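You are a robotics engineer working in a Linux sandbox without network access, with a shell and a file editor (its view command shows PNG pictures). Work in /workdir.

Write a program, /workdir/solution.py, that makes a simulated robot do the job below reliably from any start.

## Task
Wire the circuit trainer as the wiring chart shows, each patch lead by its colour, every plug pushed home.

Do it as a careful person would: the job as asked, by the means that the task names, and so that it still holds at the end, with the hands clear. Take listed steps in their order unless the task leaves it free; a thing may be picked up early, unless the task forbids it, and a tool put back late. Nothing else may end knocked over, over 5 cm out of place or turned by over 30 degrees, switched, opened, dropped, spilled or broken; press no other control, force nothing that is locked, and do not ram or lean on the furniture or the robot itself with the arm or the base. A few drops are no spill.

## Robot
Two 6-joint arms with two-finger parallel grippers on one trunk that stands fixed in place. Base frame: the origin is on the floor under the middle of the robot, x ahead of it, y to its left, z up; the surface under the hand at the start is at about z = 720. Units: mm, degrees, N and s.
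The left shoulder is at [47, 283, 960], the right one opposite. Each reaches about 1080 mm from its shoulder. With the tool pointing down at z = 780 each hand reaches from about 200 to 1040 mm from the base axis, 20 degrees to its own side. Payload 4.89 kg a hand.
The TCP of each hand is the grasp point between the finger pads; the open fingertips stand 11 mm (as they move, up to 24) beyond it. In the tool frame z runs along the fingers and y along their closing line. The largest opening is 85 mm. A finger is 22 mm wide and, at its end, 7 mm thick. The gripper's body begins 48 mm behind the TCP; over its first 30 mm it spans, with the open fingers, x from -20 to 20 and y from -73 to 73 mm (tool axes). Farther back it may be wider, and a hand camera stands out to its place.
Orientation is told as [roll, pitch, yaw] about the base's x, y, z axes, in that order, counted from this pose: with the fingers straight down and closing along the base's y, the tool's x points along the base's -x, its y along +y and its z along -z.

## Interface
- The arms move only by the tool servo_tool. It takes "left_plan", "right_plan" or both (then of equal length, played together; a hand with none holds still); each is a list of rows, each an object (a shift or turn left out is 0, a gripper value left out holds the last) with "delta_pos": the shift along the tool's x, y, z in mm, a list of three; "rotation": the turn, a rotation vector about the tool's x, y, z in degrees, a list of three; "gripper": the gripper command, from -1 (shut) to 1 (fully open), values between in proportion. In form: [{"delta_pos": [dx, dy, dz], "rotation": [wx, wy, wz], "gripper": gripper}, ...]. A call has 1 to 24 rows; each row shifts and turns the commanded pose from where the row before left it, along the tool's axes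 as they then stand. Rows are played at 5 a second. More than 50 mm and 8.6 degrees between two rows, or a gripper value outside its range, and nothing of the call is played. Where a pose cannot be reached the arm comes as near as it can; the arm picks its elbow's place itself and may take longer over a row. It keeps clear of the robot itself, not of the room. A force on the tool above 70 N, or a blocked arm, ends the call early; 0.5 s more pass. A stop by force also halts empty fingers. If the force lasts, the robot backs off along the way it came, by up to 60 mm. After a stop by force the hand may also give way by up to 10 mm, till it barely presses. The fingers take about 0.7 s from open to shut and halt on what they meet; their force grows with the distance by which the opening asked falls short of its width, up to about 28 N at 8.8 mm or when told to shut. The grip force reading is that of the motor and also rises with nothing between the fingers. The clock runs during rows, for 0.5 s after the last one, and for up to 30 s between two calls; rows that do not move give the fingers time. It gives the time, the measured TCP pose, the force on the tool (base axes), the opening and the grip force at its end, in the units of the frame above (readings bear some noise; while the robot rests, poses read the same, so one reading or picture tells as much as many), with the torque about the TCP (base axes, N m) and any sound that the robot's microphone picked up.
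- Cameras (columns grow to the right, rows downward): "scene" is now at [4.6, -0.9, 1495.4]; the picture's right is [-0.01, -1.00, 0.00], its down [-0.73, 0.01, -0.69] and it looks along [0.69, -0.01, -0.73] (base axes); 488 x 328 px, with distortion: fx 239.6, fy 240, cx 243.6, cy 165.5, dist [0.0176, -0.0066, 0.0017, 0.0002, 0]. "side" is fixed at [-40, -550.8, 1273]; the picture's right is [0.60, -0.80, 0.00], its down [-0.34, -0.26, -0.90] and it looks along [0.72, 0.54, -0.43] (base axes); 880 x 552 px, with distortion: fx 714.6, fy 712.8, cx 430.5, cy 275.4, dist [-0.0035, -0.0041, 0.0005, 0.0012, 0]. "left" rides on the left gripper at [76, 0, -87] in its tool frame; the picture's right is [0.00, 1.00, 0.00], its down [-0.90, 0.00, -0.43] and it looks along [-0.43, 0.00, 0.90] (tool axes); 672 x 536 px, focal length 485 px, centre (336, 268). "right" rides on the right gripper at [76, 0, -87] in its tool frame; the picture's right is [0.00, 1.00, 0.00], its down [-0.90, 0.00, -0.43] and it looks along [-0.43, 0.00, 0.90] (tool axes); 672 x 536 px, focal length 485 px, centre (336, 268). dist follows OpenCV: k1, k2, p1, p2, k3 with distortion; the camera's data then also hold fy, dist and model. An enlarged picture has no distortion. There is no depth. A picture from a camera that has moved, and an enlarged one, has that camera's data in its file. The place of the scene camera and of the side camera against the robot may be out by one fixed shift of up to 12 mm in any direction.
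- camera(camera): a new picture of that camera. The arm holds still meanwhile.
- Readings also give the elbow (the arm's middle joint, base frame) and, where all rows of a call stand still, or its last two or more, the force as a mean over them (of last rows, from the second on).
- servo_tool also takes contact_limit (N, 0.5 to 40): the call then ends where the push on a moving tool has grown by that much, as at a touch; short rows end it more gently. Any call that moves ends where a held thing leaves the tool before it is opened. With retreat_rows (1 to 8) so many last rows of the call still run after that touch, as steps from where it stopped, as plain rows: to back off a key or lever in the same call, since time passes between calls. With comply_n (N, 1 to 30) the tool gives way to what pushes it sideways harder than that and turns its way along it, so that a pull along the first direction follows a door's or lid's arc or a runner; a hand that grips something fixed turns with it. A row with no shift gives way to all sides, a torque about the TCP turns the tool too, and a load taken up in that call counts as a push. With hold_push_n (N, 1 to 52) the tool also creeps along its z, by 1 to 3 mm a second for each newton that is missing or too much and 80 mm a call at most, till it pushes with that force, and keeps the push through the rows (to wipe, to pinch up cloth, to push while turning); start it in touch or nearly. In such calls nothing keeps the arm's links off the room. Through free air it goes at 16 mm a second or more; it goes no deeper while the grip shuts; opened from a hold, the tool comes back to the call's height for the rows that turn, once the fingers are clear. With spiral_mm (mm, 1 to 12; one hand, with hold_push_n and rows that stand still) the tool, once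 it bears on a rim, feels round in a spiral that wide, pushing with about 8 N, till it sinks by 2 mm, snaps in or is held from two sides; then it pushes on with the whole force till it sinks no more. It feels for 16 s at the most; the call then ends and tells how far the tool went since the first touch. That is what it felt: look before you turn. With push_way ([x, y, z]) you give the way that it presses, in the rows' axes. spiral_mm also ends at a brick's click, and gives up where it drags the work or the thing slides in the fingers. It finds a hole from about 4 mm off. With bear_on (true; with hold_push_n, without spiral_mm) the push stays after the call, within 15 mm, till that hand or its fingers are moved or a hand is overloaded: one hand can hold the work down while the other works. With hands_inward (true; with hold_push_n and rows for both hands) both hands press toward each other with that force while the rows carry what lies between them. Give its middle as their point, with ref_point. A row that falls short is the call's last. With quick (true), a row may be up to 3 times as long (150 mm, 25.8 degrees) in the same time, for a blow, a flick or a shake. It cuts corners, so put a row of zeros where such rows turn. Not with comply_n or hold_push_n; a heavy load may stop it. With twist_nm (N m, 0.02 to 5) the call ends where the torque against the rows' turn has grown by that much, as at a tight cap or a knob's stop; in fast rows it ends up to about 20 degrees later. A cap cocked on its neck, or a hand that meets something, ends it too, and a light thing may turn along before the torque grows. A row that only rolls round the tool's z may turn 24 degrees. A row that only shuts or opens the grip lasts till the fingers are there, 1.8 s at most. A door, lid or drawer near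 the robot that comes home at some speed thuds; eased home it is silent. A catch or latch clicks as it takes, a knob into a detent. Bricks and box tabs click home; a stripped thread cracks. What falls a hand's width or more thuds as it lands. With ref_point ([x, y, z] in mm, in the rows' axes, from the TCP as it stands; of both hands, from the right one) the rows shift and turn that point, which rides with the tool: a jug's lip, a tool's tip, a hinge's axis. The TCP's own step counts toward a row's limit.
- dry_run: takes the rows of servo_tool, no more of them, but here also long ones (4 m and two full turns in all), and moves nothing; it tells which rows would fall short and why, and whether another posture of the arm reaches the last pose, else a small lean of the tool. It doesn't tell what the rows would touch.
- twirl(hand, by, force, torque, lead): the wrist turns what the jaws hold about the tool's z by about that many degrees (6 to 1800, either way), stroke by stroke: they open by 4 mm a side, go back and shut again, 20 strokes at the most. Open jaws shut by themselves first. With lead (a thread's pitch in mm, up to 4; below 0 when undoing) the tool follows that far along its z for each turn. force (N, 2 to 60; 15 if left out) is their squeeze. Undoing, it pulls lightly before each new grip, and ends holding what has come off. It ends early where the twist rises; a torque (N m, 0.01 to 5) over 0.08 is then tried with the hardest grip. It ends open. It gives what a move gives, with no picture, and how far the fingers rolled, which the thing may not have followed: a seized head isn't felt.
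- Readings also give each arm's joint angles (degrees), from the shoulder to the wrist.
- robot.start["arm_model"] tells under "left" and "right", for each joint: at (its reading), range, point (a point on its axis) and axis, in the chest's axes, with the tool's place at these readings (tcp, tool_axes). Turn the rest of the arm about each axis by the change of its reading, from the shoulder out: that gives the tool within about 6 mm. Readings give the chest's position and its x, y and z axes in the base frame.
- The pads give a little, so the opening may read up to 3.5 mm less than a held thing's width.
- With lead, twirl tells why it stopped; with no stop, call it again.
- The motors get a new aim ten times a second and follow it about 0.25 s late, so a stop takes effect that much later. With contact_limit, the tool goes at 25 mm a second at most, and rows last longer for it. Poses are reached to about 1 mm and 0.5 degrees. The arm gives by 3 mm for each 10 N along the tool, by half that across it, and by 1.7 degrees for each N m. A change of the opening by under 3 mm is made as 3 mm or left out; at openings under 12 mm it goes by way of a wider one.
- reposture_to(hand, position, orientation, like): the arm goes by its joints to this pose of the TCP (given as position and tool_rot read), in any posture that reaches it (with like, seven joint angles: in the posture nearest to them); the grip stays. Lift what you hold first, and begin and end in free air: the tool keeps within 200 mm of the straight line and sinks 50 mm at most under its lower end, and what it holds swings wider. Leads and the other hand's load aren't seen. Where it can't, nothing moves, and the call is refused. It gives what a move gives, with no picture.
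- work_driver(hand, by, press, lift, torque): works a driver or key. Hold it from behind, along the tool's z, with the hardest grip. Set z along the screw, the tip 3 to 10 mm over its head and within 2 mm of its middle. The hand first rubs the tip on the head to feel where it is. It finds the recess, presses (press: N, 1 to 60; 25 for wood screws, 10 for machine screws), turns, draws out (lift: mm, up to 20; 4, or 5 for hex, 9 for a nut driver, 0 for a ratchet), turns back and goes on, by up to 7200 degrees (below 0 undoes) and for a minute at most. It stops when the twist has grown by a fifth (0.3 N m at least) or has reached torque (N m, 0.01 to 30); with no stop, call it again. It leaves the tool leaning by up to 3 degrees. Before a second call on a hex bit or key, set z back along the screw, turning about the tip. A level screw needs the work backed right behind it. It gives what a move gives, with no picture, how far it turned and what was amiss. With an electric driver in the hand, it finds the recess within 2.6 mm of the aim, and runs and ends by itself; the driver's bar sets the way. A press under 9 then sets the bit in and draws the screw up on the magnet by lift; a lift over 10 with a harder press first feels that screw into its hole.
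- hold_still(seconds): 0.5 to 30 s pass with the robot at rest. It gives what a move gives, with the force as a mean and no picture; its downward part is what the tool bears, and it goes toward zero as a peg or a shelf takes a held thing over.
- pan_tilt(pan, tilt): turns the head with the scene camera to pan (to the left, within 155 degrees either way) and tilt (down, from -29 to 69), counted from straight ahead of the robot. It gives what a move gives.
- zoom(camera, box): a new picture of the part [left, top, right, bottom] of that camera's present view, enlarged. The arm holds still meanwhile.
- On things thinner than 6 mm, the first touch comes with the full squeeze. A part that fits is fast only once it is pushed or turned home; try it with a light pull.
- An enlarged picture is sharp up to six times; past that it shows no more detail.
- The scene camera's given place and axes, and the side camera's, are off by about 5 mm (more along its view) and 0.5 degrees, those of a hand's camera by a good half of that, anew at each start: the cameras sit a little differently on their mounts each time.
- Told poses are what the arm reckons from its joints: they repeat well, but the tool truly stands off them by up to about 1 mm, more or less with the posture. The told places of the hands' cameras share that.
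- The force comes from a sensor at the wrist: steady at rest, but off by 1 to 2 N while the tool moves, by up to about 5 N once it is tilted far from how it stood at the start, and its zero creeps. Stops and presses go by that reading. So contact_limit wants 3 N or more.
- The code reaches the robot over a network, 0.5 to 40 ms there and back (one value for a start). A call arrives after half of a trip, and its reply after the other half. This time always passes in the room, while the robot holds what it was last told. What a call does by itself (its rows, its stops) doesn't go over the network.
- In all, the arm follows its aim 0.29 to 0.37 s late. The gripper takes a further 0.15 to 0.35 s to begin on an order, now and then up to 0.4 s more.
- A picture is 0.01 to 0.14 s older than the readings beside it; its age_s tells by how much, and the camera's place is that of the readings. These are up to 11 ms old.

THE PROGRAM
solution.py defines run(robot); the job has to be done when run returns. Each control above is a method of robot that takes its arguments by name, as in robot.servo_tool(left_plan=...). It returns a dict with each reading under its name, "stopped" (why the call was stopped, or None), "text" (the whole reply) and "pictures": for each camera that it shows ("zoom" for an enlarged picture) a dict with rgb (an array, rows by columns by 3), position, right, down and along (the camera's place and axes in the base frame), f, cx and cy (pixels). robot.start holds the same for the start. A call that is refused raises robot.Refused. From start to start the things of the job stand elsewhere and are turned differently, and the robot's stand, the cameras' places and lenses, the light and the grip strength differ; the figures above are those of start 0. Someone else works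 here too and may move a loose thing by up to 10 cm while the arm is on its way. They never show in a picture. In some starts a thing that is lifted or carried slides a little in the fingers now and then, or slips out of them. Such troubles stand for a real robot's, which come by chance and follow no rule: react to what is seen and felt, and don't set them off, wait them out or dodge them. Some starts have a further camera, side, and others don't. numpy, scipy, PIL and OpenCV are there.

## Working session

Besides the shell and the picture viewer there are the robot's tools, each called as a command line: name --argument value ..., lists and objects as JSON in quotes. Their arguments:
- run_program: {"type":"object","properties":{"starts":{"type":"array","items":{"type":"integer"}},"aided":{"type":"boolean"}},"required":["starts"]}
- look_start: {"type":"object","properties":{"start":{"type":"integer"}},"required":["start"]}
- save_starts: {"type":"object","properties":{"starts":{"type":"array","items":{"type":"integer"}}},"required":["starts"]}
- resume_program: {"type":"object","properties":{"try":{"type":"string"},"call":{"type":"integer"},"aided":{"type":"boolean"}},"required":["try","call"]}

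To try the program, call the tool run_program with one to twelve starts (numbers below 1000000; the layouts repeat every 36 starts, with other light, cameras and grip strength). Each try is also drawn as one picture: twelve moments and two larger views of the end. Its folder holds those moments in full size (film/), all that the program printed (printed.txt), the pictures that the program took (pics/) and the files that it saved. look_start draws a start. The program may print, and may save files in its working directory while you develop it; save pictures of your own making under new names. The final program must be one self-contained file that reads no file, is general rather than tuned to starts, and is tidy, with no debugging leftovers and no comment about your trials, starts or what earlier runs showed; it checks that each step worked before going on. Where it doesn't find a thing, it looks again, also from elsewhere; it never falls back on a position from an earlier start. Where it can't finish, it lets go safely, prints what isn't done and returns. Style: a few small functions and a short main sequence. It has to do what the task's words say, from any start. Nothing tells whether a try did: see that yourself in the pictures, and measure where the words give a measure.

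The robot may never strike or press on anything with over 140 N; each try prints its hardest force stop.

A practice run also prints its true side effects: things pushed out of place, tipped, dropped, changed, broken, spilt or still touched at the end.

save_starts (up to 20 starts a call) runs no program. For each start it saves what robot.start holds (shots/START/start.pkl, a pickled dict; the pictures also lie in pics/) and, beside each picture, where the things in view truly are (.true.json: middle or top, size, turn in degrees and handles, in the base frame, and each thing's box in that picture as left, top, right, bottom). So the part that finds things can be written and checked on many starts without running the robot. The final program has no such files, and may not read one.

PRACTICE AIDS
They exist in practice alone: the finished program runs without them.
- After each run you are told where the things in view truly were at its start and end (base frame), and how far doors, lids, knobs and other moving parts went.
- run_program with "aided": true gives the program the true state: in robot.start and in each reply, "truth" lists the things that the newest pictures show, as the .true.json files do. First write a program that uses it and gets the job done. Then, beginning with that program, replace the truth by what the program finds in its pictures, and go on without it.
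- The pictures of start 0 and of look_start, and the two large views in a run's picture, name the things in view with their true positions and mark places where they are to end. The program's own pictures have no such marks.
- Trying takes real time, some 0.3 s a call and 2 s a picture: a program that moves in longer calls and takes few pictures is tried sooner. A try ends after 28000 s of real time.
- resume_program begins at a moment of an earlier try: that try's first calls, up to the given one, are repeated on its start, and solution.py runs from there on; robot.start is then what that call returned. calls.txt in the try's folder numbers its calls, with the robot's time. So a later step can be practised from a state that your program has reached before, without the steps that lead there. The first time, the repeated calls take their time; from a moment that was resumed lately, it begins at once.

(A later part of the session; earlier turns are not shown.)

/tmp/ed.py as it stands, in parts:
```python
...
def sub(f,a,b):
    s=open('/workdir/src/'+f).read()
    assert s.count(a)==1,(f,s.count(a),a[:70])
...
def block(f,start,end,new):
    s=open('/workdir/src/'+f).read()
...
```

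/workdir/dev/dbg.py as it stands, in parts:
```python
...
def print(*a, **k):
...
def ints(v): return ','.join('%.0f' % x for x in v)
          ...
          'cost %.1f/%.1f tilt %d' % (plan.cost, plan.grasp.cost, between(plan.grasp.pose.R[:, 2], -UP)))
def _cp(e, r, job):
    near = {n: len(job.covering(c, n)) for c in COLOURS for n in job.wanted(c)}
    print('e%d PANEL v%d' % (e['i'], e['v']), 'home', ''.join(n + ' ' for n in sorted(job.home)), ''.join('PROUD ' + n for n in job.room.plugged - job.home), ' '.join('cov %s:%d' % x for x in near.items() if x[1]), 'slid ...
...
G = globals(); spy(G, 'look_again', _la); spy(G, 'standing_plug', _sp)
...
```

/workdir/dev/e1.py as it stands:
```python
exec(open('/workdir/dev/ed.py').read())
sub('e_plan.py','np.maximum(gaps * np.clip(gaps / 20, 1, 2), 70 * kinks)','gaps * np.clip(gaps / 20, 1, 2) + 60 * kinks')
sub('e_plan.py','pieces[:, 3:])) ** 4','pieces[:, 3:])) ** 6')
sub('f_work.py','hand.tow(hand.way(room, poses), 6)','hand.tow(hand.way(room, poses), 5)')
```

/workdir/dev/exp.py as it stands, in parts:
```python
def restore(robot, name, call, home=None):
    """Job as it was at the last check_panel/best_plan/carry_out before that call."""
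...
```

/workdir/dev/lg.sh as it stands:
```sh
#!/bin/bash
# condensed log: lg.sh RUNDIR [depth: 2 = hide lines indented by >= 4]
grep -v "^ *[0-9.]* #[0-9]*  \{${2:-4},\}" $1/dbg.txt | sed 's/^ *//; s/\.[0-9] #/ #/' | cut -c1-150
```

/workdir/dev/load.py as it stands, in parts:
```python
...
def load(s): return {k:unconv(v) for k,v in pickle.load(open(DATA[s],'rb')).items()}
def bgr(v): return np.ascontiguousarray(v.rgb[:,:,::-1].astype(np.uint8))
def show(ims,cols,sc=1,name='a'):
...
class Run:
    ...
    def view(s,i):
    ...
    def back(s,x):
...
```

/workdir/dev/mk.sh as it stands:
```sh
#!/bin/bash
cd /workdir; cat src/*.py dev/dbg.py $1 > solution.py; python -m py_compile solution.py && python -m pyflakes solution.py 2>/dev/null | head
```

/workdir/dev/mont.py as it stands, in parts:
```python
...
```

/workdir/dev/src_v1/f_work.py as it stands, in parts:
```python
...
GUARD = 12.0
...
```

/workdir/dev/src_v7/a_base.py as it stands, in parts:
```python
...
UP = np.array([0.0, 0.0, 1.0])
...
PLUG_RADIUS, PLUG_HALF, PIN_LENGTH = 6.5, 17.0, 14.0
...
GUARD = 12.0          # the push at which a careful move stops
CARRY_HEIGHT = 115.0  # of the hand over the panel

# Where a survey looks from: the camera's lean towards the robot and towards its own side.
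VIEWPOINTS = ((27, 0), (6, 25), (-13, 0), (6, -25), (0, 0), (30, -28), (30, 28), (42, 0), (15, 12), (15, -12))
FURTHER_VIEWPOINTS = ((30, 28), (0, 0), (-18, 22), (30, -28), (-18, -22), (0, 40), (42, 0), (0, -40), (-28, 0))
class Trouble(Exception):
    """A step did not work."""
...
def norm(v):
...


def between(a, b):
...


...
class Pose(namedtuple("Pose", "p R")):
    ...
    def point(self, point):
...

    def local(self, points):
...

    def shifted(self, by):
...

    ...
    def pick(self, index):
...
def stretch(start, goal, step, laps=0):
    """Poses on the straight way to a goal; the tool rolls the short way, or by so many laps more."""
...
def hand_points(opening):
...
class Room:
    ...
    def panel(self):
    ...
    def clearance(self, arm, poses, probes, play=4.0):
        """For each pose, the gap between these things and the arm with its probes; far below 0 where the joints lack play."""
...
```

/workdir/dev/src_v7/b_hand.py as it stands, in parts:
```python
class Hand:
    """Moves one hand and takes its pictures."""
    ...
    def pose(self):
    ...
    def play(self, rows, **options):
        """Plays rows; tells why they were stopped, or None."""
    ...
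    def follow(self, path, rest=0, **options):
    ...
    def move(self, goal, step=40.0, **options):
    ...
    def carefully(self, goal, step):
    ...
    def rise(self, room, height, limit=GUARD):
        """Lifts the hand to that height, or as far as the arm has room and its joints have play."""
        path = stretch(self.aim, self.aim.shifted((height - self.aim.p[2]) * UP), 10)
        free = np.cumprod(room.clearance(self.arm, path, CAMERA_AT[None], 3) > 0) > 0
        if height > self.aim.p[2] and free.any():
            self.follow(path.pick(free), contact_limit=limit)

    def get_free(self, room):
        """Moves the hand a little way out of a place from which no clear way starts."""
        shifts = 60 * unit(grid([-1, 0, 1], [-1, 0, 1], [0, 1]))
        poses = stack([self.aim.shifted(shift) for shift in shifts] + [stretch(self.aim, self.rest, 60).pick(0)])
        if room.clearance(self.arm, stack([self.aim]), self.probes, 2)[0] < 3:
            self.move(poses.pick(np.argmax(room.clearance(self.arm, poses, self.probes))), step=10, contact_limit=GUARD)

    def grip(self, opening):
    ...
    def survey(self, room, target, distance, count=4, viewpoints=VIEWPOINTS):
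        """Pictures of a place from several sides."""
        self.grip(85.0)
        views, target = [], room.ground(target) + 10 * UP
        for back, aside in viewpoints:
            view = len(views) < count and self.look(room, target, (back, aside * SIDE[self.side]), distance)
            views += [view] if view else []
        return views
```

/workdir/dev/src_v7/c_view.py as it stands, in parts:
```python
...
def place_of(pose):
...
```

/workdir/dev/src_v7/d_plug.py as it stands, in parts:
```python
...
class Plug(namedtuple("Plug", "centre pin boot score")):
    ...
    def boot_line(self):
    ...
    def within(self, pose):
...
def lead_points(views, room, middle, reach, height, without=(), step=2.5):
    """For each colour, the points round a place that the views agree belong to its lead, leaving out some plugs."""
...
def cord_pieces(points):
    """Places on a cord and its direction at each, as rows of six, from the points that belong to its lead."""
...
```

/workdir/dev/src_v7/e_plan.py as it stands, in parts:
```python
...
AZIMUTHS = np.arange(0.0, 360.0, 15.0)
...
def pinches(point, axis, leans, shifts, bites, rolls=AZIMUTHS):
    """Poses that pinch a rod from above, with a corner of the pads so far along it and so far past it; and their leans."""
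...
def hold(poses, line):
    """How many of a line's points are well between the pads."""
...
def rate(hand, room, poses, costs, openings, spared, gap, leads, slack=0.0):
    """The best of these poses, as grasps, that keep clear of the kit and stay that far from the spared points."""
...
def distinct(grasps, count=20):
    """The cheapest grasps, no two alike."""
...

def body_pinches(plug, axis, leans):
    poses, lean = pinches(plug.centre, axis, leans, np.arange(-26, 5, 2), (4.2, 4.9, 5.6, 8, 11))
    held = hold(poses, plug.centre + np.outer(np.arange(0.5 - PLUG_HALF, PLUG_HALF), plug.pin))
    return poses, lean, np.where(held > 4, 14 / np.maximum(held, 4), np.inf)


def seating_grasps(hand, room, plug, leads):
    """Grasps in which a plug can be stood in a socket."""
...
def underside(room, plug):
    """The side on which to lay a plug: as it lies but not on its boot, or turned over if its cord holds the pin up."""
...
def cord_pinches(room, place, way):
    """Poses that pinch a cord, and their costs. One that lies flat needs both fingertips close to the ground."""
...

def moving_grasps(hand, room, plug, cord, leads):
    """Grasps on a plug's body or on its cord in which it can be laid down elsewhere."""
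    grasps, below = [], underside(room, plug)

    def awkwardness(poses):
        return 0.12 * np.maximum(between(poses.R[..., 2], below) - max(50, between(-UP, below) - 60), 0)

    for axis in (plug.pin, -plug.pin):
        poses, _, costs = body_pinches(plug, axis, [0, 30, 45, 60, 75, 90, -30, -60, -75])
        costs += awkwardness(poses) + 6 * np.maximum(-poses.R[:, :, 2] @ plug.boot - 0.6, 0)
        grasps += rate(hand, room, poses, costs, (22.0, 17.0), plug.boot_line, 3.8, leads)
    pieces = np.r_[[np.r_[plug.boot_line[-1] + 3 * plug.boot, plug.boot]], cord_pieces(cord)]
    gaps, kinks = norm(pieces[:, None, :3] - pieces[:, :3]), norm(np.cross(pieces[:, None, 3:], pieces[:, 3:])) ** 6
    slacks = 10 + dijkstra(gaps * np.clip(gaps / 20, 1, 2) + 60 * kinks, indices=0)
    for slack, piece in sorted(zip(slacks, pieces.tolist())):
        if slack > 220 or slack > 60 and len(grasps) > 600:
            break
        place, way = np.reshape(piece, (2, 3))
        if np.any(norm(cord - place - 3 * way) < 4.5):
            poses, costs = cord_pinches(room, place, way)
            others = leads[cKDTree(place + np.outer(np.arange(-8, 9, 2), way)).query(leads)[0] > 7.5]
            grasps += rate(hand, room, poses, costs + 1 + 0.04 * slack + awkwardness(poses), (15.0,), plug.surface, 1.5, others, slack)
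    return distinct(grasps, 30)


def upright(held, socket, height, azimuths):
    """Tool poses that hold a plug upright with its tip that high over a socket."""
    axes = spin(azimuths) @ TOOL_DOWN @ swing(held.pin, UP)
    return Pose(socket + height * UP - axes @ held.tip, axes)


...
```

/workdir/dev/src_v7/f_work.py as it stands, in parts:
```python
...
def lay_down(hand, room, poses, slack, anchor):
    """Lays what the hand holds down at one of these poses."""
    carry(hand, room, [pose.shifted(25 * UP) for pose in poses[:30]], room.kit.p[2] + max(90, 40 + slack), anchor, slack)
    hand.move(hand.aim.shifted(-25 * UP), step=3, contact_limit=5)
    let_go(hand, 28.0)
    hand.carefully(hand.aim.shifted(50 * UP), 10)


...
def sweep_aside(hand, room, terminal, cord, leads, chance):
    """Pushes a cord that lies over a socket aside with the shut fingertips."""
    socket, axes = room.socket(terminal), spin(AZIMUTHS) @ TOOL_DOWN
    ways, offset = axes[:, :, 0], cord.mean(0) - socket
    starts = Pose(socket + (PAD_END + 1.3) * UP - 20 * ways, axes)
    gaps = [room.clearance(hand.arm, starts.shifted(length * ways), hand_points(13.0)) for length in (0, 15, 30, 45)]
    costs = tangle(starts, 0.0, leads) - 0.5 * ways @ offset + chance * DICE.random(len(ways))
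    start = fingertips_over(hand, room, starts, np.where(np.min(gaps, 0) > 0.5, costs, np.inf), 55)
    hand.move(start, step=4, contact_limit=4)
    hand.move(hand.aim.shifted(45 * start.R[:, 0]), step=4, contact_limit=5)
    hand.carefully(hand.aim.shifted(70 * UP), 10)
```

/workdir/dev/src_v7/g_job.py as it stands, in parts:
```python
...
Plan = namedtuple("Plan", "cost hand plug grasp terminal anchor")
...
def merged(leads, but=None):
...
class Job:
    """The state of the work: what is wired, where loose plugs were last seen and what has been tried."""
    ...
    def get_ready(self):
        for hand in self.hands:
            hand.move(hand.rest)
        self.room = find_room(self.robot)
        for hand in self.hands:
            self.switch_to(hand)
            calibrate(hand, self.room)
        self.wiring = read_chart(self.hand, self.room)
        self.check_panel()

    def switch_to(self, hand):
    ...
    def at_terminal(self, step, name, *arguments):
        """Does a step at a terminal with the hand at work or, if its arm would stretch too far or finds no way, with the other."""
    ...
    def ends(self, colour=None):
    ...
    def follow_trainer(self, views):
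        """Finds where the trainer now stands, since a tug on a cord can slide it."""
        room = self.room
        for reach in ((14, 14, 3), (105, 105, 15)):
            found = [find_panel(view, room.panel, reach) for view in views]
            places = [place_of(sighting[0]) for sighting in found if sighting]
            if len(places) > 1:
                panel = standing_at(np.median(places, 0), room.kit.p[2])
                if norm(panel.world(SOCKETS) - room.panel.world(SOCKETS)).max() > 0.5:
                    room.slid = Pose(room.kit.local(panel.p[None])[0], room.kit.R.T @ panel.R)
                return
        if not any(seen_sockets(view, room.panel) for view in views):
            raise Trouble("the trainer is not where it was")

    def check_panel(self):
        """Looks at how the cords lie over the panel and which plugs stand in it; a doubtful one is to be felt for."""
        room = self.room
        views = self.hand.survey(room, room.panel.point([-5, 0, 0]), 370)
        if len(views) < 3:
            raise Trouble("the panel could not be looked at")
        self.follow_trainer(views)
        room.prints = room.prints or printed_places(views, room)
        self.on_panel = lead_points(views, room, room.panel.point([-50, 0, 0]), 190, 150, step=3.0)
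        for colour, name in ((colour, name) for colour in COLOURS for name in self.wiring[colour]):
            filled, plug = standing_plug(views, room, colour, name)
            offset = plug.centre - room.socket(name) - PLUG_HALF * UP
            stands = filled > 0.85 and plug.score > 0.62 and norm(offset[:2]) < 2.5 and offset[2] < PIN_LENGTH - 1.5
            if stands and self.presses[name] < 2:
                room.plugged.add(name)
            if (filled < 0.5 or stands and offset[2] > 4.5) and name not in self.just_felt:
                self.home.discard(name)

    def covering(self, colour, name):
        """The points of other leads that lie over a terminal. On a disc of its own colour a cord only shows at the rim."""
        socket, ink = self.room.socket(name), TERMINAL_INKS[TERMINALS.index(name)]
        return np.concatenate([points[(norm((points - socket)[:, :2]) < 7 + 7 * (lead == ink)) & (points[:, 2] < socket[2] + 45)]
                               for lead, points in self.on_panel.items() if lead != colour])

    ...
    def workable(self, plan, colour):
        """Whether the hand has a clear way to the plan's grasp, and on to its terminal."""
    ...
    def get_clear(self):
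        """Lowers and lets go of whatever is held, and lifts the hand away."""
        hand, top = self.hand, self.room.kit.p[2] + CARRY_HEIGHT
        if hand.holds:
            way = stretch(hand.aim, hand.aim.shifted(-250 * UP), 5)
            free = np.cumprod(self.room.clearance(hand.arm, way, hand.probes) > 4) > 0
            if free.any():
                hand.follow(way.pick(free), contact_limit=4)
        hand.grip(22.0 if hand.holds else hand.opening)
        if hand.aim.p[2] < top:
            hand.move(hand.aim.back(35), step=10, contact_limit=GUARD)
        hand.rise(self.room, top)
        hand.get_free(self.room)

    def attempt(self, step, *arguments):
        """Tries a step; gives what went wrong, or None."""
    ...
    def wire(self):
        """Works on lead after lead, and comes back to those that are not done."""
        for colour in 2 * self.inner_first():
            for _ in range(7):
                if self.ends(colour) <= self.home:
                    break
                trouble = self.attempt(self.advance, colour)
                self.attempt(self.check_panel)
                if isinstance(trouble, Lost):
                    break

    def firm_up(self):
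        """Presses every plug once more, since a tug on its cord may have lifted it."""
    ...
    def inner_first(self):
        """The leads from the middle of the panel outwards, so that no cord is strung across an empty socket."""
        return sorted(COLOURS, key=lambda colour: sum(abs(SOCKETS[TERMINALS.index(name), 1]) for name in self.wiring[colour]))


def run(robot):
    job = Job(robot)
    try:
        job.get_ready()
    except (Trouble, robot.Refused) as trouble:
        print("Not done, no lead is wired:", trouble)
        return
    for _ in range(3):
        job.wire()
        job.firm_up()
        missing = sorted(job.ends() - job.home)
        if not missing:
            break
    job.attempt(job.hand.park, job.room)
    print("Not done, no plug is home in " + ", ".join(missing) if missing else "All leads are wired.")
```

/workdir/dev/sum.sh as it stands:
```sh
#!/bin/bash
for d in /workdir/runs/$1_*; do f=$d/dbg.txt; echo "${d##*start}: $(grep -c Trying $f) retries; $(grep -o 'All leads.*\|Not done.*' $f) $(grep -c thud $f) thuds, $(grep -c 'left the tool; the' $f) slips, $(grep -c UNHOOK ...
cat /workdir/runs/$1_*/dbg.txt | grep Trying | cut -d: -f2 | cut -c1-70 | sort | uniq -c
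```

```bash
cd /workdir; dev/lg.sh runs/043_start110 | awk '$1>1199 && $1<1400' | cut -c1-125; dev/lg.sh runs/043_start102 | awk '$1>395 && $1<480' | cut -c1-125; python - <<'E'
exec(open('/workdir/dev/load.py').read())
ims=[]
for name,ids in (('043_start110',(88,89,92)),('043_start102',(61,63,65))):
    R=Run(name)
    for i in ids: ims.append(cv2.rotate(bgr(R.view(i)),cv2.ROTATE_180))
show(ims,3,0.75)
E
```

```text
1217 #833 e243 yellow v188+6 @96,-189 95,-188,-37 pin -8,-6,0 s0.82 
1227 #842 e245 yellow v188+9 @95,-188 95,-188,-37 pin -8,-6,0 s0.83 
1246 #860 e247 yellow v197+6 @130,-110 95,-188,-37 pin -8,-6,0 s0.87 
1254 #869 e249 yellow v197+9 @95,-188 95,-188,-37 pin -8,-6,0 s0.86 
1272 #887 e251 yellow v206+6 @60,-290 96,-189,-37 pin -8,-6,1 s0.72 
1281 #896 e253 yellow v206+9 @96,-189 95,-189,-35 pin -8,-6,1 s0.79 
1281 #897 e255 PLAN r yellow 95,-189,-35 -> None lean -120 cost 12.2/4.2 tilt 26
1323 #916   laid at -57,-240,-13 tilt 41
1346 #938 e258 yellow v216+6 @-66,-230 -36,-217,-37 pin 6,8,-0 s0.83 
1346 #939 e260 PLAN r yellow -36,-217,-37 -> A1 lean 59 cost 6.1/3.7 tilt 27
1391 #960   set in A1 pecks 1 at 0.5 -0.5 depth 10.3 boot -9,5,-0
398 #289 e70 PANEL v61 home 96    
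408 #301 e79 blue v65+4 @-45,270 
408 #301 e80 yellow v65+4 @-45,270 
408 #301 e81 black v65+4 @-45,270 -18,247,-37 pin -7,7,0 s0.68 
408 #302 e83 PLAN l black -18,247,-37 -> 13 lean 59 cost 5.7/4.0 tilt 30
452 #319   set in 13 pecks 1 at 1.2 -0.6 depth 12.8 boot 3,10,-0
```

View /workdir/dev/a.png

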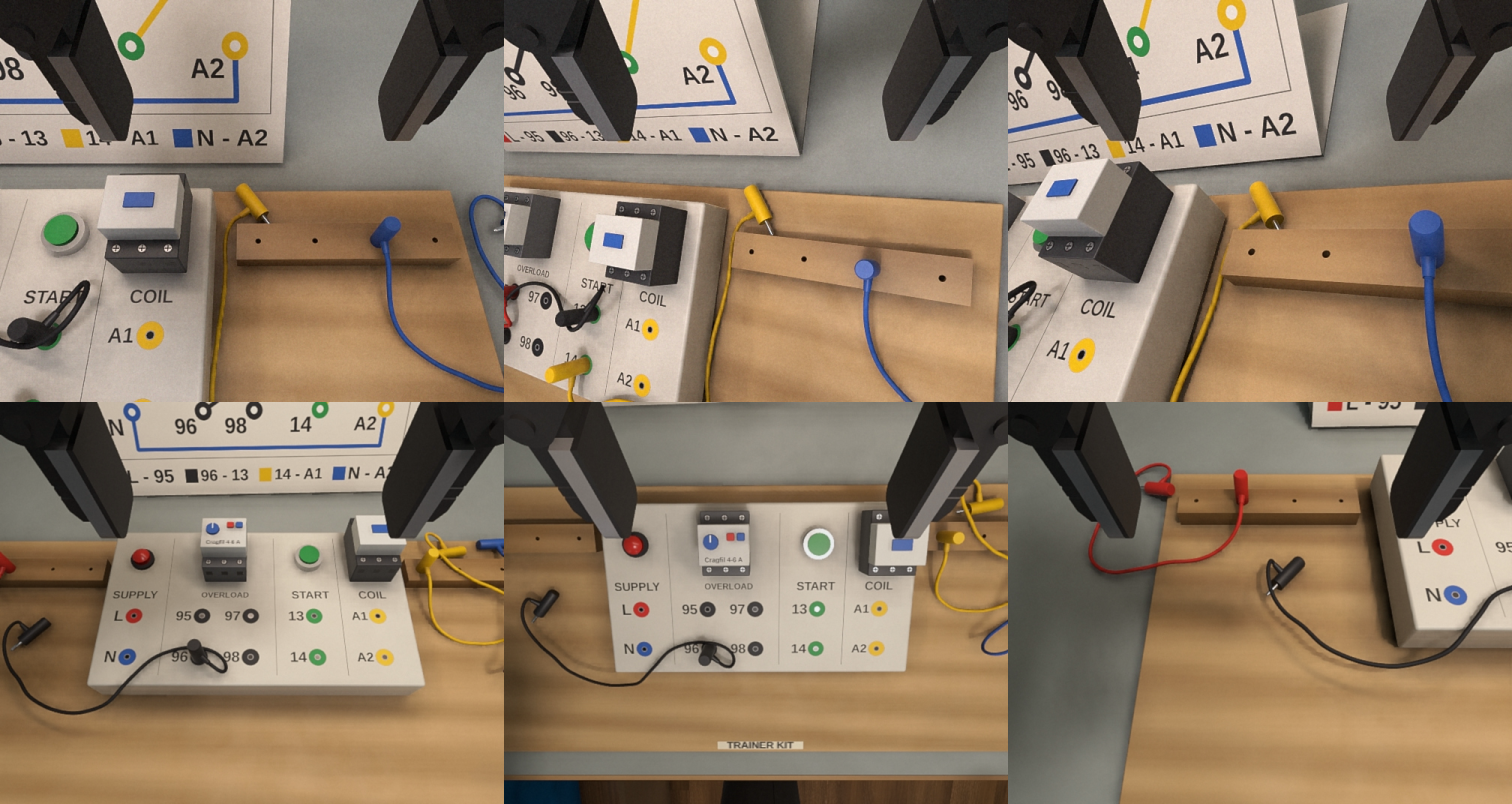

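```bash
cd /workdir; cat > dev/t_r.py <<'E'
exec(open('/workdir/dev/load.py').read())
R=Run(sys.argv[1])
for i in map(int,sys.argv[2:]):
    e=R.events[i]; assert e['name']=='best_plan',e['name']
    job,views,colour,plugs=R.back(e['args']); views=[R.view(k) for k in views]; room=job.room; plug=plugs[0]
    points=lead_points(views,room,plug.centre,120,110,plugs); leads=merged(points)
    print('chart',room.kit.local(room.chart.p[None]), 'pieces',len(cord_pieces(points[colour])))
    for hand in job.hands:
        t=time.time(); G=moving_grasps(hand,room,plug,points[colour],leads); S=seating_grasps(hand,room,plug,leads)
        print(hand.side,len(G),len(S),'%.1fs'%(time.time()-t))
        for g in G[:6]:
            h=plug.within(g.pose); ready=g.pose.back(50); probes=hand_points(g.opening)
            print('  cost %.1f slack %d lean %d tilt %d open %d'%(g.cost,g.slack,np.degrees(np.arctan2(h.pin[0],h.pin[2])),between(g.pose.R[:,2],-UP),g.opening),room.clearance(hand.arm,stretch(ready,g.pose,6),probes).round(1),job.workable(Plan(0,hand,plug,g,None,plug.centre),colour))
E
python dev/t_r.py 043_start110 139 141 254
```

```text
chart [[145.56  -8.66 -53.43]] pieces 10
left 0 0 0.2s
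right 0 0 0.1s
chart [[145.56  -8.66 -53.43]] pieces 7
left 0 0 0.2s
right 0 0 0.1s
chart [[145.56  -8.66 -53.43]] pieces 12
left 0 0 0.2s
right 2 0 0.2s
  cost 4.2 slack 0 lean -120 tilt 26 open 17 [28.1 24.3 21.1 17.4 14.3 12.  10.6  5.7  0.8] True
  cost 4.2 slack 0 lean 120 tilt 26 open 17 [28.1 24.3 21.1 17.4 14.3 12.  10.6  5.7  0.8] True
```

```bash
cd /workdir; cat > dev/t_s.py <<'E'
exec(open('/workdir/dev/load.py').read())
R=Run(sys.argv[1])
for i in map(int,sys.argv[2:]):
    e=R.events[i]
    job,views,colour,plugs=R.back(e['args']); views=[R.view(k) for k in views]; room=job.room; plug=plugs[0]; hand=job.hand
    points=lead_points(views,room,plug.centre,120,110,plugs); leads=merged(points)
    print('boot',plug.boot@room.kit.R)
    for rolls,leans in ((AZIMUTHS,[0, 30, 45, 60, 75, 90, -30, -60, -75]),(np.arange(0,360,5.),[0, 30, 45, 60, 75, 90, -30, -60, -75]),(np.arange(0,360,5.),np.arange(-80,91,10))):
        G=[];t=time.time()
        for axis in (plug.pin,-plug.pin):
            poses, lean = pinches(plug.centre, axis, leans, np.arange(-26, 5, 2), (4.2, 4.9, 5.6, 8, 11),rolls)
            held = hold(poses, plug.centre + np.outer(np.arange(0.5 - PLUG_HALF, PLUG_HALF), plug.pin))
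            costs=np.where(held > 4, 14 / np.maximum(held, 4), np.inf)
            G+=rate(hand, room, poses, costs, (22.0, 17.0), plug.boot_line, 3.8, leads)
        print(len(G),'%.1fs'%(time.time()-t),[('%.1f'%g.cost,int(between(g.pose.R[:,2],-UP)),int(np.degrees(np.arcsin(g.pose.R[2,1]))),g.opening) for g in distinct(G,5)])
    P=lead_points(views,room,plug.centre,200,110,plugs)[colour]
    print(room.kit.local(cord_pieces(P)[:,:3]).round().astype(int).tolist())
    print([(round(g.cost,1),int(g.slack)) for g in moving_grasps(hand,room,plug,P,leads)])
E
python dev/t_s.py 043_start110 139 141 145
```

```text
boot [-0.56  0.82  0.13]
0 0.1s []
1 0.2s [('4.9', 42, -5, 17.0)]
0 0.4s []
[[-45, -162, -37], [-39, -162, -38], [-37, -162, -36], [-28, -163, -39], [-25, -163, -36], [-18, -164, -38], [-14, -164, -36], [-9, -165, -39], [-4, -166, -35], [-1, -166, -38], [5, -167, -38], [10, -167, -40], [18, -167, -40], [27, -167, -40], [33, -169, -38], [35, -168, -40]]
[]
boot [-0.56  0.83  0.  ]
0 0.1s []
1 0.2s [('4.8', 42, -5, 17.0)]
3 0.4s [('4.7', 47, 5, 17.0), ('4.7', 47, -5, 17.0), ('5.0', 19, 15, 17.0)]
[[-89, -49, 1], [-84, -60, 9], [-78, -103, 5], [-73, -115, 7], [-75, -109, 6], [-69, -164, -38], [-64, -163, -39], [-58, -162, -37], [-51, -162, -37], [-46, -162, -35], [-41, -162, -38], [-32, -162, -38], [-32, -162, -32], [-25, -163, -35], [3, -166, -39], [9, -167, -39], [21, -167, -40], [31, -168, -40], [35, -168, -40], [44, -167, -41]]
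[]
boot [-0.56  0.82 -0.13]
0 0.1s []
3 0.2s [('3.8', 44, -5, 22.0)]
7 0.4s [('4.7', 49, 5, 17.0), ('4.7', 49, -5, 17.0), ('5.0', 18, 15, 22.0)]
[[-23, -163, -38], [-19, -164, -36], [-14, -164, -39], [-12, -165, -34], [-6, -165, -38], [-2, -166, -36], [1, -166, -40], [7, -167, -40], [18, -167, -41], [30, -168, -41], [38, -168, -41], [45, -168, -41], [56, -167, -40], [66, -168, -41], [72, -170, -41], [187, -176, 59], [191, -183, 50]]
[]
```

```bash
cd /workdir; python - <<'E'
exec(open('/workdir/dev/ed.py').read())
sub('e_plan.py','''def body_pinches(plug, axis, leans):
    poses, lean = pinches(plug.centre, axis, leans, np.arange(-26, 5, 2), (4.2, 4.9, 5.6, 8, 11))
''','''def body_pinches(plug, axis, leans, bites=(4.2, 4.9, 5.6, 8, 11), rolls=AZIMUTHS):
    poses, lean = pinches(plug.centre, axis, leans, np.arange(-26, 5, 2), bites, rolls)
''')
block('e_plan.py','def moving_grasps','def upright','''def awkwardness(poses, below):
    """The cost of how far the hand would have to lean to lay a plug on that side."""
    return 0.12 * np.maximum(between(poses.R[..., 2], below) - max(50, between(-UP, below) - 60), 0)


def body_grasps(hand, room, plug, leads, *choices):
    grasps = []
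    for axis in (plug.pin, -plug.pin):
        poses, _, costs = body_pinches(plug, axis, *choices)
        costs += awkwardness(poses, underside(room, plug)) + 6 * np.maximum(-poses.R[:, :, 2] @ plug.boot - 0.6, 0)
        grasps += rate(hand, room, poses, costs, (22.0, 17.0), plug.boot_line, 3.8, leads)
    return grasps


def cord_grasps(hand, room, plug, cord, leads):
    grasps, pieces = [], np.r_[[np.r_[plug.boot_line[-1] + 3 * plug.boot, plug.boot]], cord_pieces(cord)]
    gaps, kinks = norm(pieces[:, None, :3] - pieces[:, :3]), norm(np.cross(pieces[:, None, 3:], pieces[:, 3:])) ** 6
    slacks = 10 + dijkstra(gaps * np.clip(gaps / 20, 1, 2) + 60 * kinks, indices=0)
    for slack, piece in sorted(zip(slacks, pieces.tolist())):
        if slack > 220 or slack > 60 and len(grasps) > 400:
            break
        place, way = np.reshape(piece, (2, 3))
        if np.any(norm(cord - place - 3 * way) < 4.5):
            poses, costs = cord_pinches(room, place, way)
            costs += 1 + 0.04 * slack + awkwardness(poses, underside(room, plug))
            others = leads[cKDTree(place + np.outer(np.arange(-8, 9, 2), way)).query(leads)[0] > 7.5]
            grasps += rate(hand, room, poses, costs, (15.0,), plug.surface, 1.5, others, slack)
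    return grasps


def moving_grasps(hand, room, plug, cord, leads):
    """Grasps on a plug's body or on its cord in which it can be laid down elsewhere; in a tight corner, also shallow ones."""
    grasps = body_grasps(hand, room, plug, leads, (0, 30, 45, 60, 75, 90, -30, -60, -75))
    grasps = distinct(grasps + cord_grasps(hand, room, plug, cord, leads), 30)
    if len(grasps) < 8:
        shallow = body_grasps(hand, room, plug, leads, np.arange(-80, 91, 10), (1.8, 3.0, 4.2), np.arange(0, 360, 5))
        grasps += [grasp._replace(cost=grasp.cost + 6) for grasp in distinct(shallow)]
    return grasps


''')
E
python dev/t_r.py 043_start110 139 141 145
```

```text
chart [[145.56  -8.66 -53.43]] pieces 10
left 0 0 0.3s
right 1 0 0.3s
  cost 9.9 slack 0 lean 80 tilt 19 open 22 [10.1  9.1  8.   6.9  5.9  4.8  3.7  2.6  1.2] True
chart [[145.56  -8.66 -53.43]] pieces 7
left 2 0 0.4s
  cost 10.7 slack 0 lean 140 tilt 47 open 17 [14.7 11.   7.9  5.5  5.5  5.4  5.7  4.5  0.8] False
  cost 10.7 slack 0 lean -140 tilt 47 open 17 [14.7 11.   7.9  5.5  5.5  5.4  5.7  4.5  0.8] False
right 3 0 0.4s
  cost 10.4 slack 0 lean 80 tilt 19 open 22 [12.1 11.   9.9  8.9  7.8  6.7  5.6  4.5  1.1] True
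  cost 10.7 slack 0 lean 140 tilt 47 open 17 [14.7 11.   7.9  5.5  5.5  5.4  5.7  4.5  0.8] True
  cost 10.7 slack 0 lean -140 tilt 47 open 17 [14.7 11.   7.9  5.5  5.5  5.4  5.7  4.5  0.8] True
chart [[145.56  -8.66 -53.43]] pieces 14
left 2 0 0.4s
  cost 10.8 slack 0 lean 140 tilt 49 open 17 [14.1 10.4  7.3  5.   5.1  4.9  5.2  4.5  0.8] False
  cost 10.8 slack 0 lean -140 tilt 49 open 17 [14.1 10.4  7.3  5.   5.1  4.9  5.2  4.5  0.8] False
right 3 0 0.4s
  cost 9.2 slack 0 lean 80 tilt 18 open 22 [14.8 13.6 12.5 11.3 10.1  8.9  7.6  6.   1.1] True
  cost 10.8 slack 0 lean 140 tilt 49 open 17 [14.1 10.4  7.3  5.   5.1  4.9  5.2  4.5  0.8] True
  cost 10.8 slack 0 lean -140 tilt 49 open 17 [14.1 10.4  7.3  5.   5.1  4.9  5.2  4.5  0.8] True
```

```bash
cd /workdir; python - <<'E'
exec(open('/workdir/dev/ed.py').read())
sub('a_base.py','''CARRY_HEIGHT = 115.0  # of the hand over the panel
''','''CARRY_HEIGHT = 115.0  # of the hand over the panel
CLEAR_HEIGHT = 180.0  # at which the fingers are above all cords
''')
sub('b_hand.py','''        """Lifts the hand to that height, or as far as the arm has room and its joints have play."""''',
'''        """Lifts the hand to that height, or as far as the arm has room and its joints have play; tells whether it was held back."""''')
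sub('b_hand.py','''        if height > self.aim.p[2] and free.any():
            self.follow(path.pick(free), contact_limit=limit)
''','''        return bool(height > self.aim.p[2] + 1 and free.any() and self.follow(path.pick(free), contact_limit=limit))

    def withdraw(self, room):
        """Lifts the empty hand above all cords, so that it drags none along; it opens only as far as it must to shed one."""
        while self.rise(room, room.kit.p[2] + CLEAR_HEIGHT, 4) and self.opening < 85:
            self.grip(min(self.opening + 22, 85.0))
''')
sub('b_hand.py','''        self.grip(85.0)
        views, target''','''        if self.opening < 85:
            self.withdraw(room)
            self.grip(85.0)
        views, target''')
sub('f_work.py','''    hand.carefully(hand.aim.shifted(50 * UP), 10)
''','''    hand.withdraw(room)
''')
sub('f_work.py','''    hand.carefully(hand.aim.shifted(70 * UP), 10)
''','''    hand.move(hand.aim.shifted(3 * UP - 5 * start.R[:, 0]), step=4, contact_limit=5)
    hand.withdraw(room)
''')
sub('g_job.py','''        hand.rise(self.room, top)
''','''        hand.withdraw(self.room)
''')
sub('g_job.py','((14, 14, 3), (105, 105, 15))','((14, 14, 3), (112, 112, 42))')
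E
grep -n "def get_clear" -A16 src/g_job.py
```

```text
245:    def get_clear(self):
246-        """Lowers and lets go of whatever is held, and lifts the hand away."""
247-        hand, top = self.hand, self.room.kit.p[2] + CARRY_HEIGHT
248-        if hand.holds:
249-            way = stretch(hand.aim, hand.aim.shifted(-250 * UP), 5)
250-            free = np.cumprod(self.room.clearance(hand.arm, way, hand.probes) > 4) > 0
251-            if free.any():
252-                hand.follow(way.pick(free), contact_limit=4)
253-        hand.grip(22.0 if hand.holds else hand.opening)
254-        if hand.aim.p[2] < top:
255-            hand.move(hand.aim.back(35), step=10, contact_limit=GUARD)
256-        hand.withdraw(self.room)
257-        hand.get_free(self.room)
258-
259-    def attempt(self, step, *arguments):
260-        """Tries a step; gives what went wrong, or None."""
261-        try:
```

```bash
cd /workdir; python - <<'E'
exec(open('/workdir/dev/ed.py').read())
block('b_hand.py','''    def withdraw(self, room):''','''    def get_free''','''    def withdraw(self, room):
        """Lifts the empty hand above all cords, so that it drags none along; it opens a little to shed one that holds it back."""
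        for limit in (4, 4, GUARD):
            if self.rise(room, room.kit.p[2] + CLEAR_HEIGHT, limit):
                self.grip(min(self.opening + 16, 85.0))

''')
sub('f_work.py','''    hand.move(hand.aim.shifted(3 * UP - 5 * start.R[:, 0]), step=4, contact_limit=5)
''','''    hand.move(hand.aim.shifted(3 * UP - 5 * start.R[:, 0]))
''')
sub('g_job.py','''    def check_panel(self):
''','''    def check_panel(self, hand, viewpoints):
''')
sub('g_job.py','''        room = self.room
        views = self.hand.survey(room, room.panel.point([-5, 0, 0]), 370)
''','''        self.switch_to(hand)
        room = self.room
        views = hand.survey(room, room.panel.point([-5, 0, 0]), 370, 4, viewpoints)
''')
sub('g_job.py','''        self.check_panel()
''','''        self.review()
''')
sub('g_job.py','''                self.attempt(self.check_panel)
''','''                self.review()
''')
sub('g_job.py','''        self.attempt(self.check_panel)
''','''        self.review()
''')
sub('g_job.py','''    def covering(self''','''    def review(self):
        """Checks the panel, from elsewhere if need be; unless that works, the job cannot go on."""
        for viewpoints, hand in product((VIEWPOINTS, FURTHER_VIEWPOINTS), [self.hand] + self.hands):
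            if not self.attempt(self.check_panel, hand, viewpoints):
                return
        raise Trouble("the panel can no longer be seen")

    def covering(self''')
block('g_job.py','def run(robot):',None,'''def run(robot):
    job = Job(robot)
    try:
        job.get_ready()
        for _ in range(3):
            if job.ends() - job.home:
                job.wire()
                job.firm_up()
    except (Trouble, robot.Refused) as trouble:
        print("Giving up:", trouble)
    job.finish()
''')
sub('g_job.py','''for name in self.wiring[colour]))

''','''for name in self.wiring[colour]))

    def finish(self):
        """Takes the hand away and tells what is not done."""
        if self.room:
            self.attempt(self.hand.park, self.room)
        if not self.wiring:
            print("Not done: no lead is wired.")
        elif self.ends() - self.home:
            print("Not done: no plug is home in", ", ".join(sorted(self.ends() - self.home)))
        else:
            print("All leads are wired.")

''')
s=open('dev/dbg.py').read().replace('def _cp(e, r, job):','def _cp(e, r, job, *a):')
s+='''
_rise = Hand.rise
def rise(self, room, height, limit=GUARD):
    r = _rise(self, room, height, limit)
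    if r: print('  HELD BACK at', ints(room.kit.local(self.pose.p[None])[0]), 'F', ints(self.force), 'open', self.opening, 'limit', limit)
    return r
Hand.rise = rise
'''
open('dev/dbg.py','w').write(s)
E
tail -32 src/g_job.py; python - <<'E'
exec(open('/workdir/dev/load.py').read())
R=Run('043_start111')
for e in R.events:
    if e['name']=='check_panel' and e['n']>470:
        job=R.back(e['args'][0]); t=time.time()
        try: job.follow_trainer([R.view(e['v']+k) for k in range(4)]); print(e['n'],place_of(job.room.slid),'%.1f'%(time.time()-t))
        except Trouble as x: print(e['n'],x)
E
```

```text
            for name in self.ends(colour) & self.home:
                self.home.remove(name)
                self.attempt(self.press, colour, name)
        self.review()

    def inner_first(self):
        """The leads from the middle of the panel outwards, so that no cord is strung across an empty socket."""
        return sorted(COLOURS, key=lambda colour: sum(abs(SOCKETS[TERMINALS.index(name), 1]) for name in self.wiring[colour]))

    def finish(self):
        """Takes the hand away and tells what is not done."""
        if self.room:
            self.attempt(self.hand.park, self.room)
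        if not self.wiring:
            print("Not done: no lead is wired.")
        elif self.ends() - self.home:
            print("Not done: no plug is home in", ", ".join(sorted(self.ends() - self.home)))
        else:
            print("All leads are wired.")


def run(robot):
    job = Job(robot)
    try:
        job.get_ready()
        for _ in range(3):
            if job.ends() - job.home:
                job.wire()
                job.firm_up()
    except (Trouble, robot.Refused) as trouble:
        print("Giving up:", trouble)
    job.finish()
479 [-51.86 -28.45  20.37] 3.1
498 [-51.83 -28.36  20.37] 3.2
517 [-51.8  -28.59  20.37] 3.1
660 [-51.9  -28.31  20.32] 3.1
810 [-51.88 -28.31  20.33] 3.1
950 [-51.8  -28.3   20.35] 3.1
1089 [-51.79 -28.43  20.32] 3.1
1239 [-51.81 -28.26  20.37] 3.2
1297 [-51.38 -28.38  20.35] 1.6
1393 [-51.38 -28.35  20.38] 1.6
1462 [-51.38 -28.35  20.38] 1.6
```

```bash
cd /workdir; cat > dev/exp1.py <<'E'
def body(robot):
    name, call = ('043_start111', 473) if robot.start['t'] < 800 else ('043_start112', 538)
    job, plan = restore(robot, name, call)
    D = pickle.load(open('/workdir/runs/%s/dbg.pkl' % name, 'rb'))
    e = [e for e in D['events'] if e['name'] == 'sweep_aside' and e['n'] == call][0]
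    job.at_terminal(sweep_aside, 'N', *e['args'][3:])
    job.review()
E
dev/mk.sh "dev/exp.py dev/exp1.py"
```

```text
(no output)
```

resume_program --try "043_start111" --call 473

```text
start 111: the program ran to its end; ended at 786 s after 20 calls; force stops 0; side effects: none; picture: runs/044_start111/film.png
truly, at the start (base frame, mm): red patch lead middle [640.0, 424.0, 739.0]; red patch plug middle [749.0, 461.0, 735.0], turned 0.0 degrees; red patch plug middle [723.0, 390.0, 757.0], turned -90.0 degrees; black patch lead middle [749.0, 348.0, 743.0]; black patch plug middle [816.0, 376.0, 728.0], turned 138.0 degrees; black patch plug middle [756.0, 363.0, 735.0], turned 31.0 degrees; yellow patch lead middle [624.0, -118.0, 737.0]; yellow patch plug middle [723.0, -95.0, 757.0], turned -90.0 degrees; yellow patch plug middle [723.0, -140.0, 757.0], turned -90.0 degrees; blue patch lead middle [641.0, -231.0, 737.0]; blue patch plug middle [723.0, -190.0, 757.0], turned -90.0 degrees; blue patch plug middle [690.0, -286.0, 729.0], turned -77.0 degrees; circuit trainer middle [668.0, 100.0, 778.0], turned -90.0 degrees; wiring chart middle [958.0, 64.0, 853.0], turned -85.0 degrees; trainer kit board middle [613.0, 100.0, 733.0], turned -90.0 degrees
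truly, at the end (base frame, mm): red patch lead middle [588.0, 209.0, 800.0]; red patch plug middle [650.0, 225.0, 783.0], turned -167.0 degrees; red patch plug middle [650.0, 155.0, 783.0], turned -40.0 degrees; black patch lead middle [648.0, 101.0, 800.0]; black patch plug middle [606.0, 155.0, 783.0], turned -67.0 degrees; black patch plug middle [650.0, 40.0, 783.0], turned -129.0 degrees; yellow patch lead middle [552.0, -17.0, 767.0]; yellow patch plug middle [650.0, -25.0, 783.0], turned -146.0 degrees; yellow patch plug middle [606.0, 40.0, 783.0], turned -94.0 degrees; blue patch lead middle [641.0, -231.0, 737.0]; blue patch plug middle [723.0, -190.0, 757.0], turned -90.0 degrees; blue patch plug middle [690.0, -286.0, 729.0], turned -77.0 degrees; circuit trainer middle [668.0, 100.0, 778.0], turned -90.0 degrees; trainer kit board middle [613.0, 100.0, 733.0], turned -90.0 degrees
```

resume_program --try "043_start112" --call 538

```text
start 112: the program ran to its end; ended at 872 s after 24 calls; force stops 0; side effects: none; picture: runs/045_start112/film.png
truly, at the start (base frame, mm): red patch lead middle [625.0, 262.0, 737.0]; red patch plug middle [723.0, 285.0, 757.0], turned -90.0 degrees; red patch plug middle [723.0, 240.0, 757.0], turned -90.0 degrees; black patch lead middle [760.0, 172.0, 757.0]; black patch plug middle [789.0, 174.0, 728.0], turned 24.0 degrees; black patch plug middle [808.0, 124.0, 726.0], turned 43.0 degrees; yellow patch lead middle [668.0, -274.0, 741.0]; yellow patch plug middle [723.0, -245.0, 757.0], turned -90.0 degrees; yellow patch plug middle [769.0, -263.0, 735.0], turned -66.0 degrees; blue patch lead middle [697.0, -362.0, 740.0]; blue patch plug middle [758.0, -323.0, 735.0], turned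 -10.0 degrees; blue patch plug middle [712.0, -462.0, 726.0], turned 15.0 degrees; circuit trainer middle [668.0, -50.0, 778.0], turned -90.0 degrees; trainer kit board middle [613.0, -50.0, 733.0], turned -90.0 degrees
truly, at the end (base frame, mm): red patch lead middle [582.0, 91.0, 788.0]; red patch plug middle [645.0, 88.0, 783.0], turned 163.0 degrees; red patch plug middle [642.0, 19.0, 783.0], turned -72.0 degrees; black patch lead middle [636.0, 49.0, 789.0]; black patch plug middle [638.0, -96.0, 783.0], turned 171.0 degrees; black patch plug middle [598.0, 20.0, 783.0], turned -162.0 degrees; yellow patch lead middle [624.0, -187.0, 768.0]; yellow patch plug middle [635.0, -161.0, 783.0], turned -23.0 degrees; yellow patch plug middle [594.0, -94.0, 783.0], turned -83.0 degrees; blue patch lead middle [697.0, -362.0, 740.0]; blue patch plug middle [758.0, -323.0, 736.0], turned -10.0 degrees; blue patch plug middle [712.0, -462.0, 727.0], turned 15.0 degrees; circuit trainer middle [658.0, -37.0, 778.0], turned -92.0 degrees; trainer kit board middle [613.0, -50.0, 733.0], turned -90.0 degrees; wiring chart middle [949.0, -51.0, 853.0], turned -91.0 degrees
```

```bash
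cd /workdir; for r in 044_start111 045_start112; do grep -v stand runs/$r/dbg.txt | cut -c1-160; cat runs/$r/calls.txt | tail -24 | tr '\n' ';'; echo; done; ls runs/045_start112/film
```

```text
   0.0 #473 e0 SWEEP N
 751.1 #474       force [-1.  -0.2 -0.1] z 168.3 w 0.0
 786.2 #493 e1 PANEL v0 home 13 14 95 96 A1 L    
470 746.9 s camera;471 747.0 s dry_run;472 749.3 s servo_tool;473 749.3 s camera;474 751.1 s servo_tool;475 751.2 s dry_run;476 760.9 s servo_tool;477 764.4 s servo_tool;478 767.5 s servo_tool;479 768.5 s servo_tool;480 775.2 s servo_tool;481 777.0 s servo_tool;482 777.0 s dry_run;483 779.0 s servo_tool;484 779.0 s camera;485 779.0 s dry_run;486 781.0 s servo_tool;487 781.0 s camera;488 781.1 s dry_run;489 783.8 s servo_tool;490 783.8 s camera;491 783.9 s dry_run;492 786.2 s servo_tool;493 786.2 s camera;
   0.0 #538 e0 SWEEP N
 833.3 #539       force [ 0.9  0.2 -0.3] z 197.5 w 0.0
 852.9 #545   HELD BACK at -80,129,67 F 2,-0,-2 open 0.0 limit 4
 855.5 #547   HELD BACK at -80,130,78 F 2,-1,-2 open 16.0 limit 4
 871.8 #562 e1 PANEL v0 home 13 14 95 96 A1 L   cov A2:4 cov N:15 slid -10,13,-2
539 833.3 s servo_tool;540 833.4 s dry_run;541 843.1 s servo_tool;542 846.5 s servo_tool;543 849.5 s servo_tool;544 850.4 s servo_tool;545 852.9 s servo_tool;546 854.1 s servo_tool;547 855.5 s servo_tool;548 856.9 s servo_tool;549 861.6 s servo_tool;550 863.2 s servo_tool;551 863.2 s dry_run;552 865.0 s servo_tool;553 865.1 s camera;554 865.1 s dry_run;555 867.1 s servo_tool;556 867.1 s camera;557 867.2 s dry_run;558 870.0 s servo_tool;559 870.0 s camera;560 870.0 s dry_run;561 871.8 s servo_tool;562 871.8 s camera;
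00_0s.png
01_35s.png
02_57s.png
03_101s.png
04_149s.png
05_212s.png
06_265s.png
07_375s.png
08_524s.png
09_686s.png
10_765s.png
11_872s.png
```

```bash
cd /workdir; python - <<'E'
exec(open('/workdir/dev/ed.py').read())
sub('f_work.py','hand.move(hand.aim.shifted(45 * start.R[:, 0]), step=4, contact_limit=5)','hand.move(hand.aim.shifted(45 * start.R[:, 0]), step=4, contact_limit=3.5)')
E
dev/mk.sh; cp -r src dev/src_v8; sed -i 's/\$(grep -c UNHOOK \$f) unhooks,/$(grep -c UNHOOK $f) unhooks, $(grep -c HELD $f) held,/' dev/sum.sh
```

```text
(no output)
```

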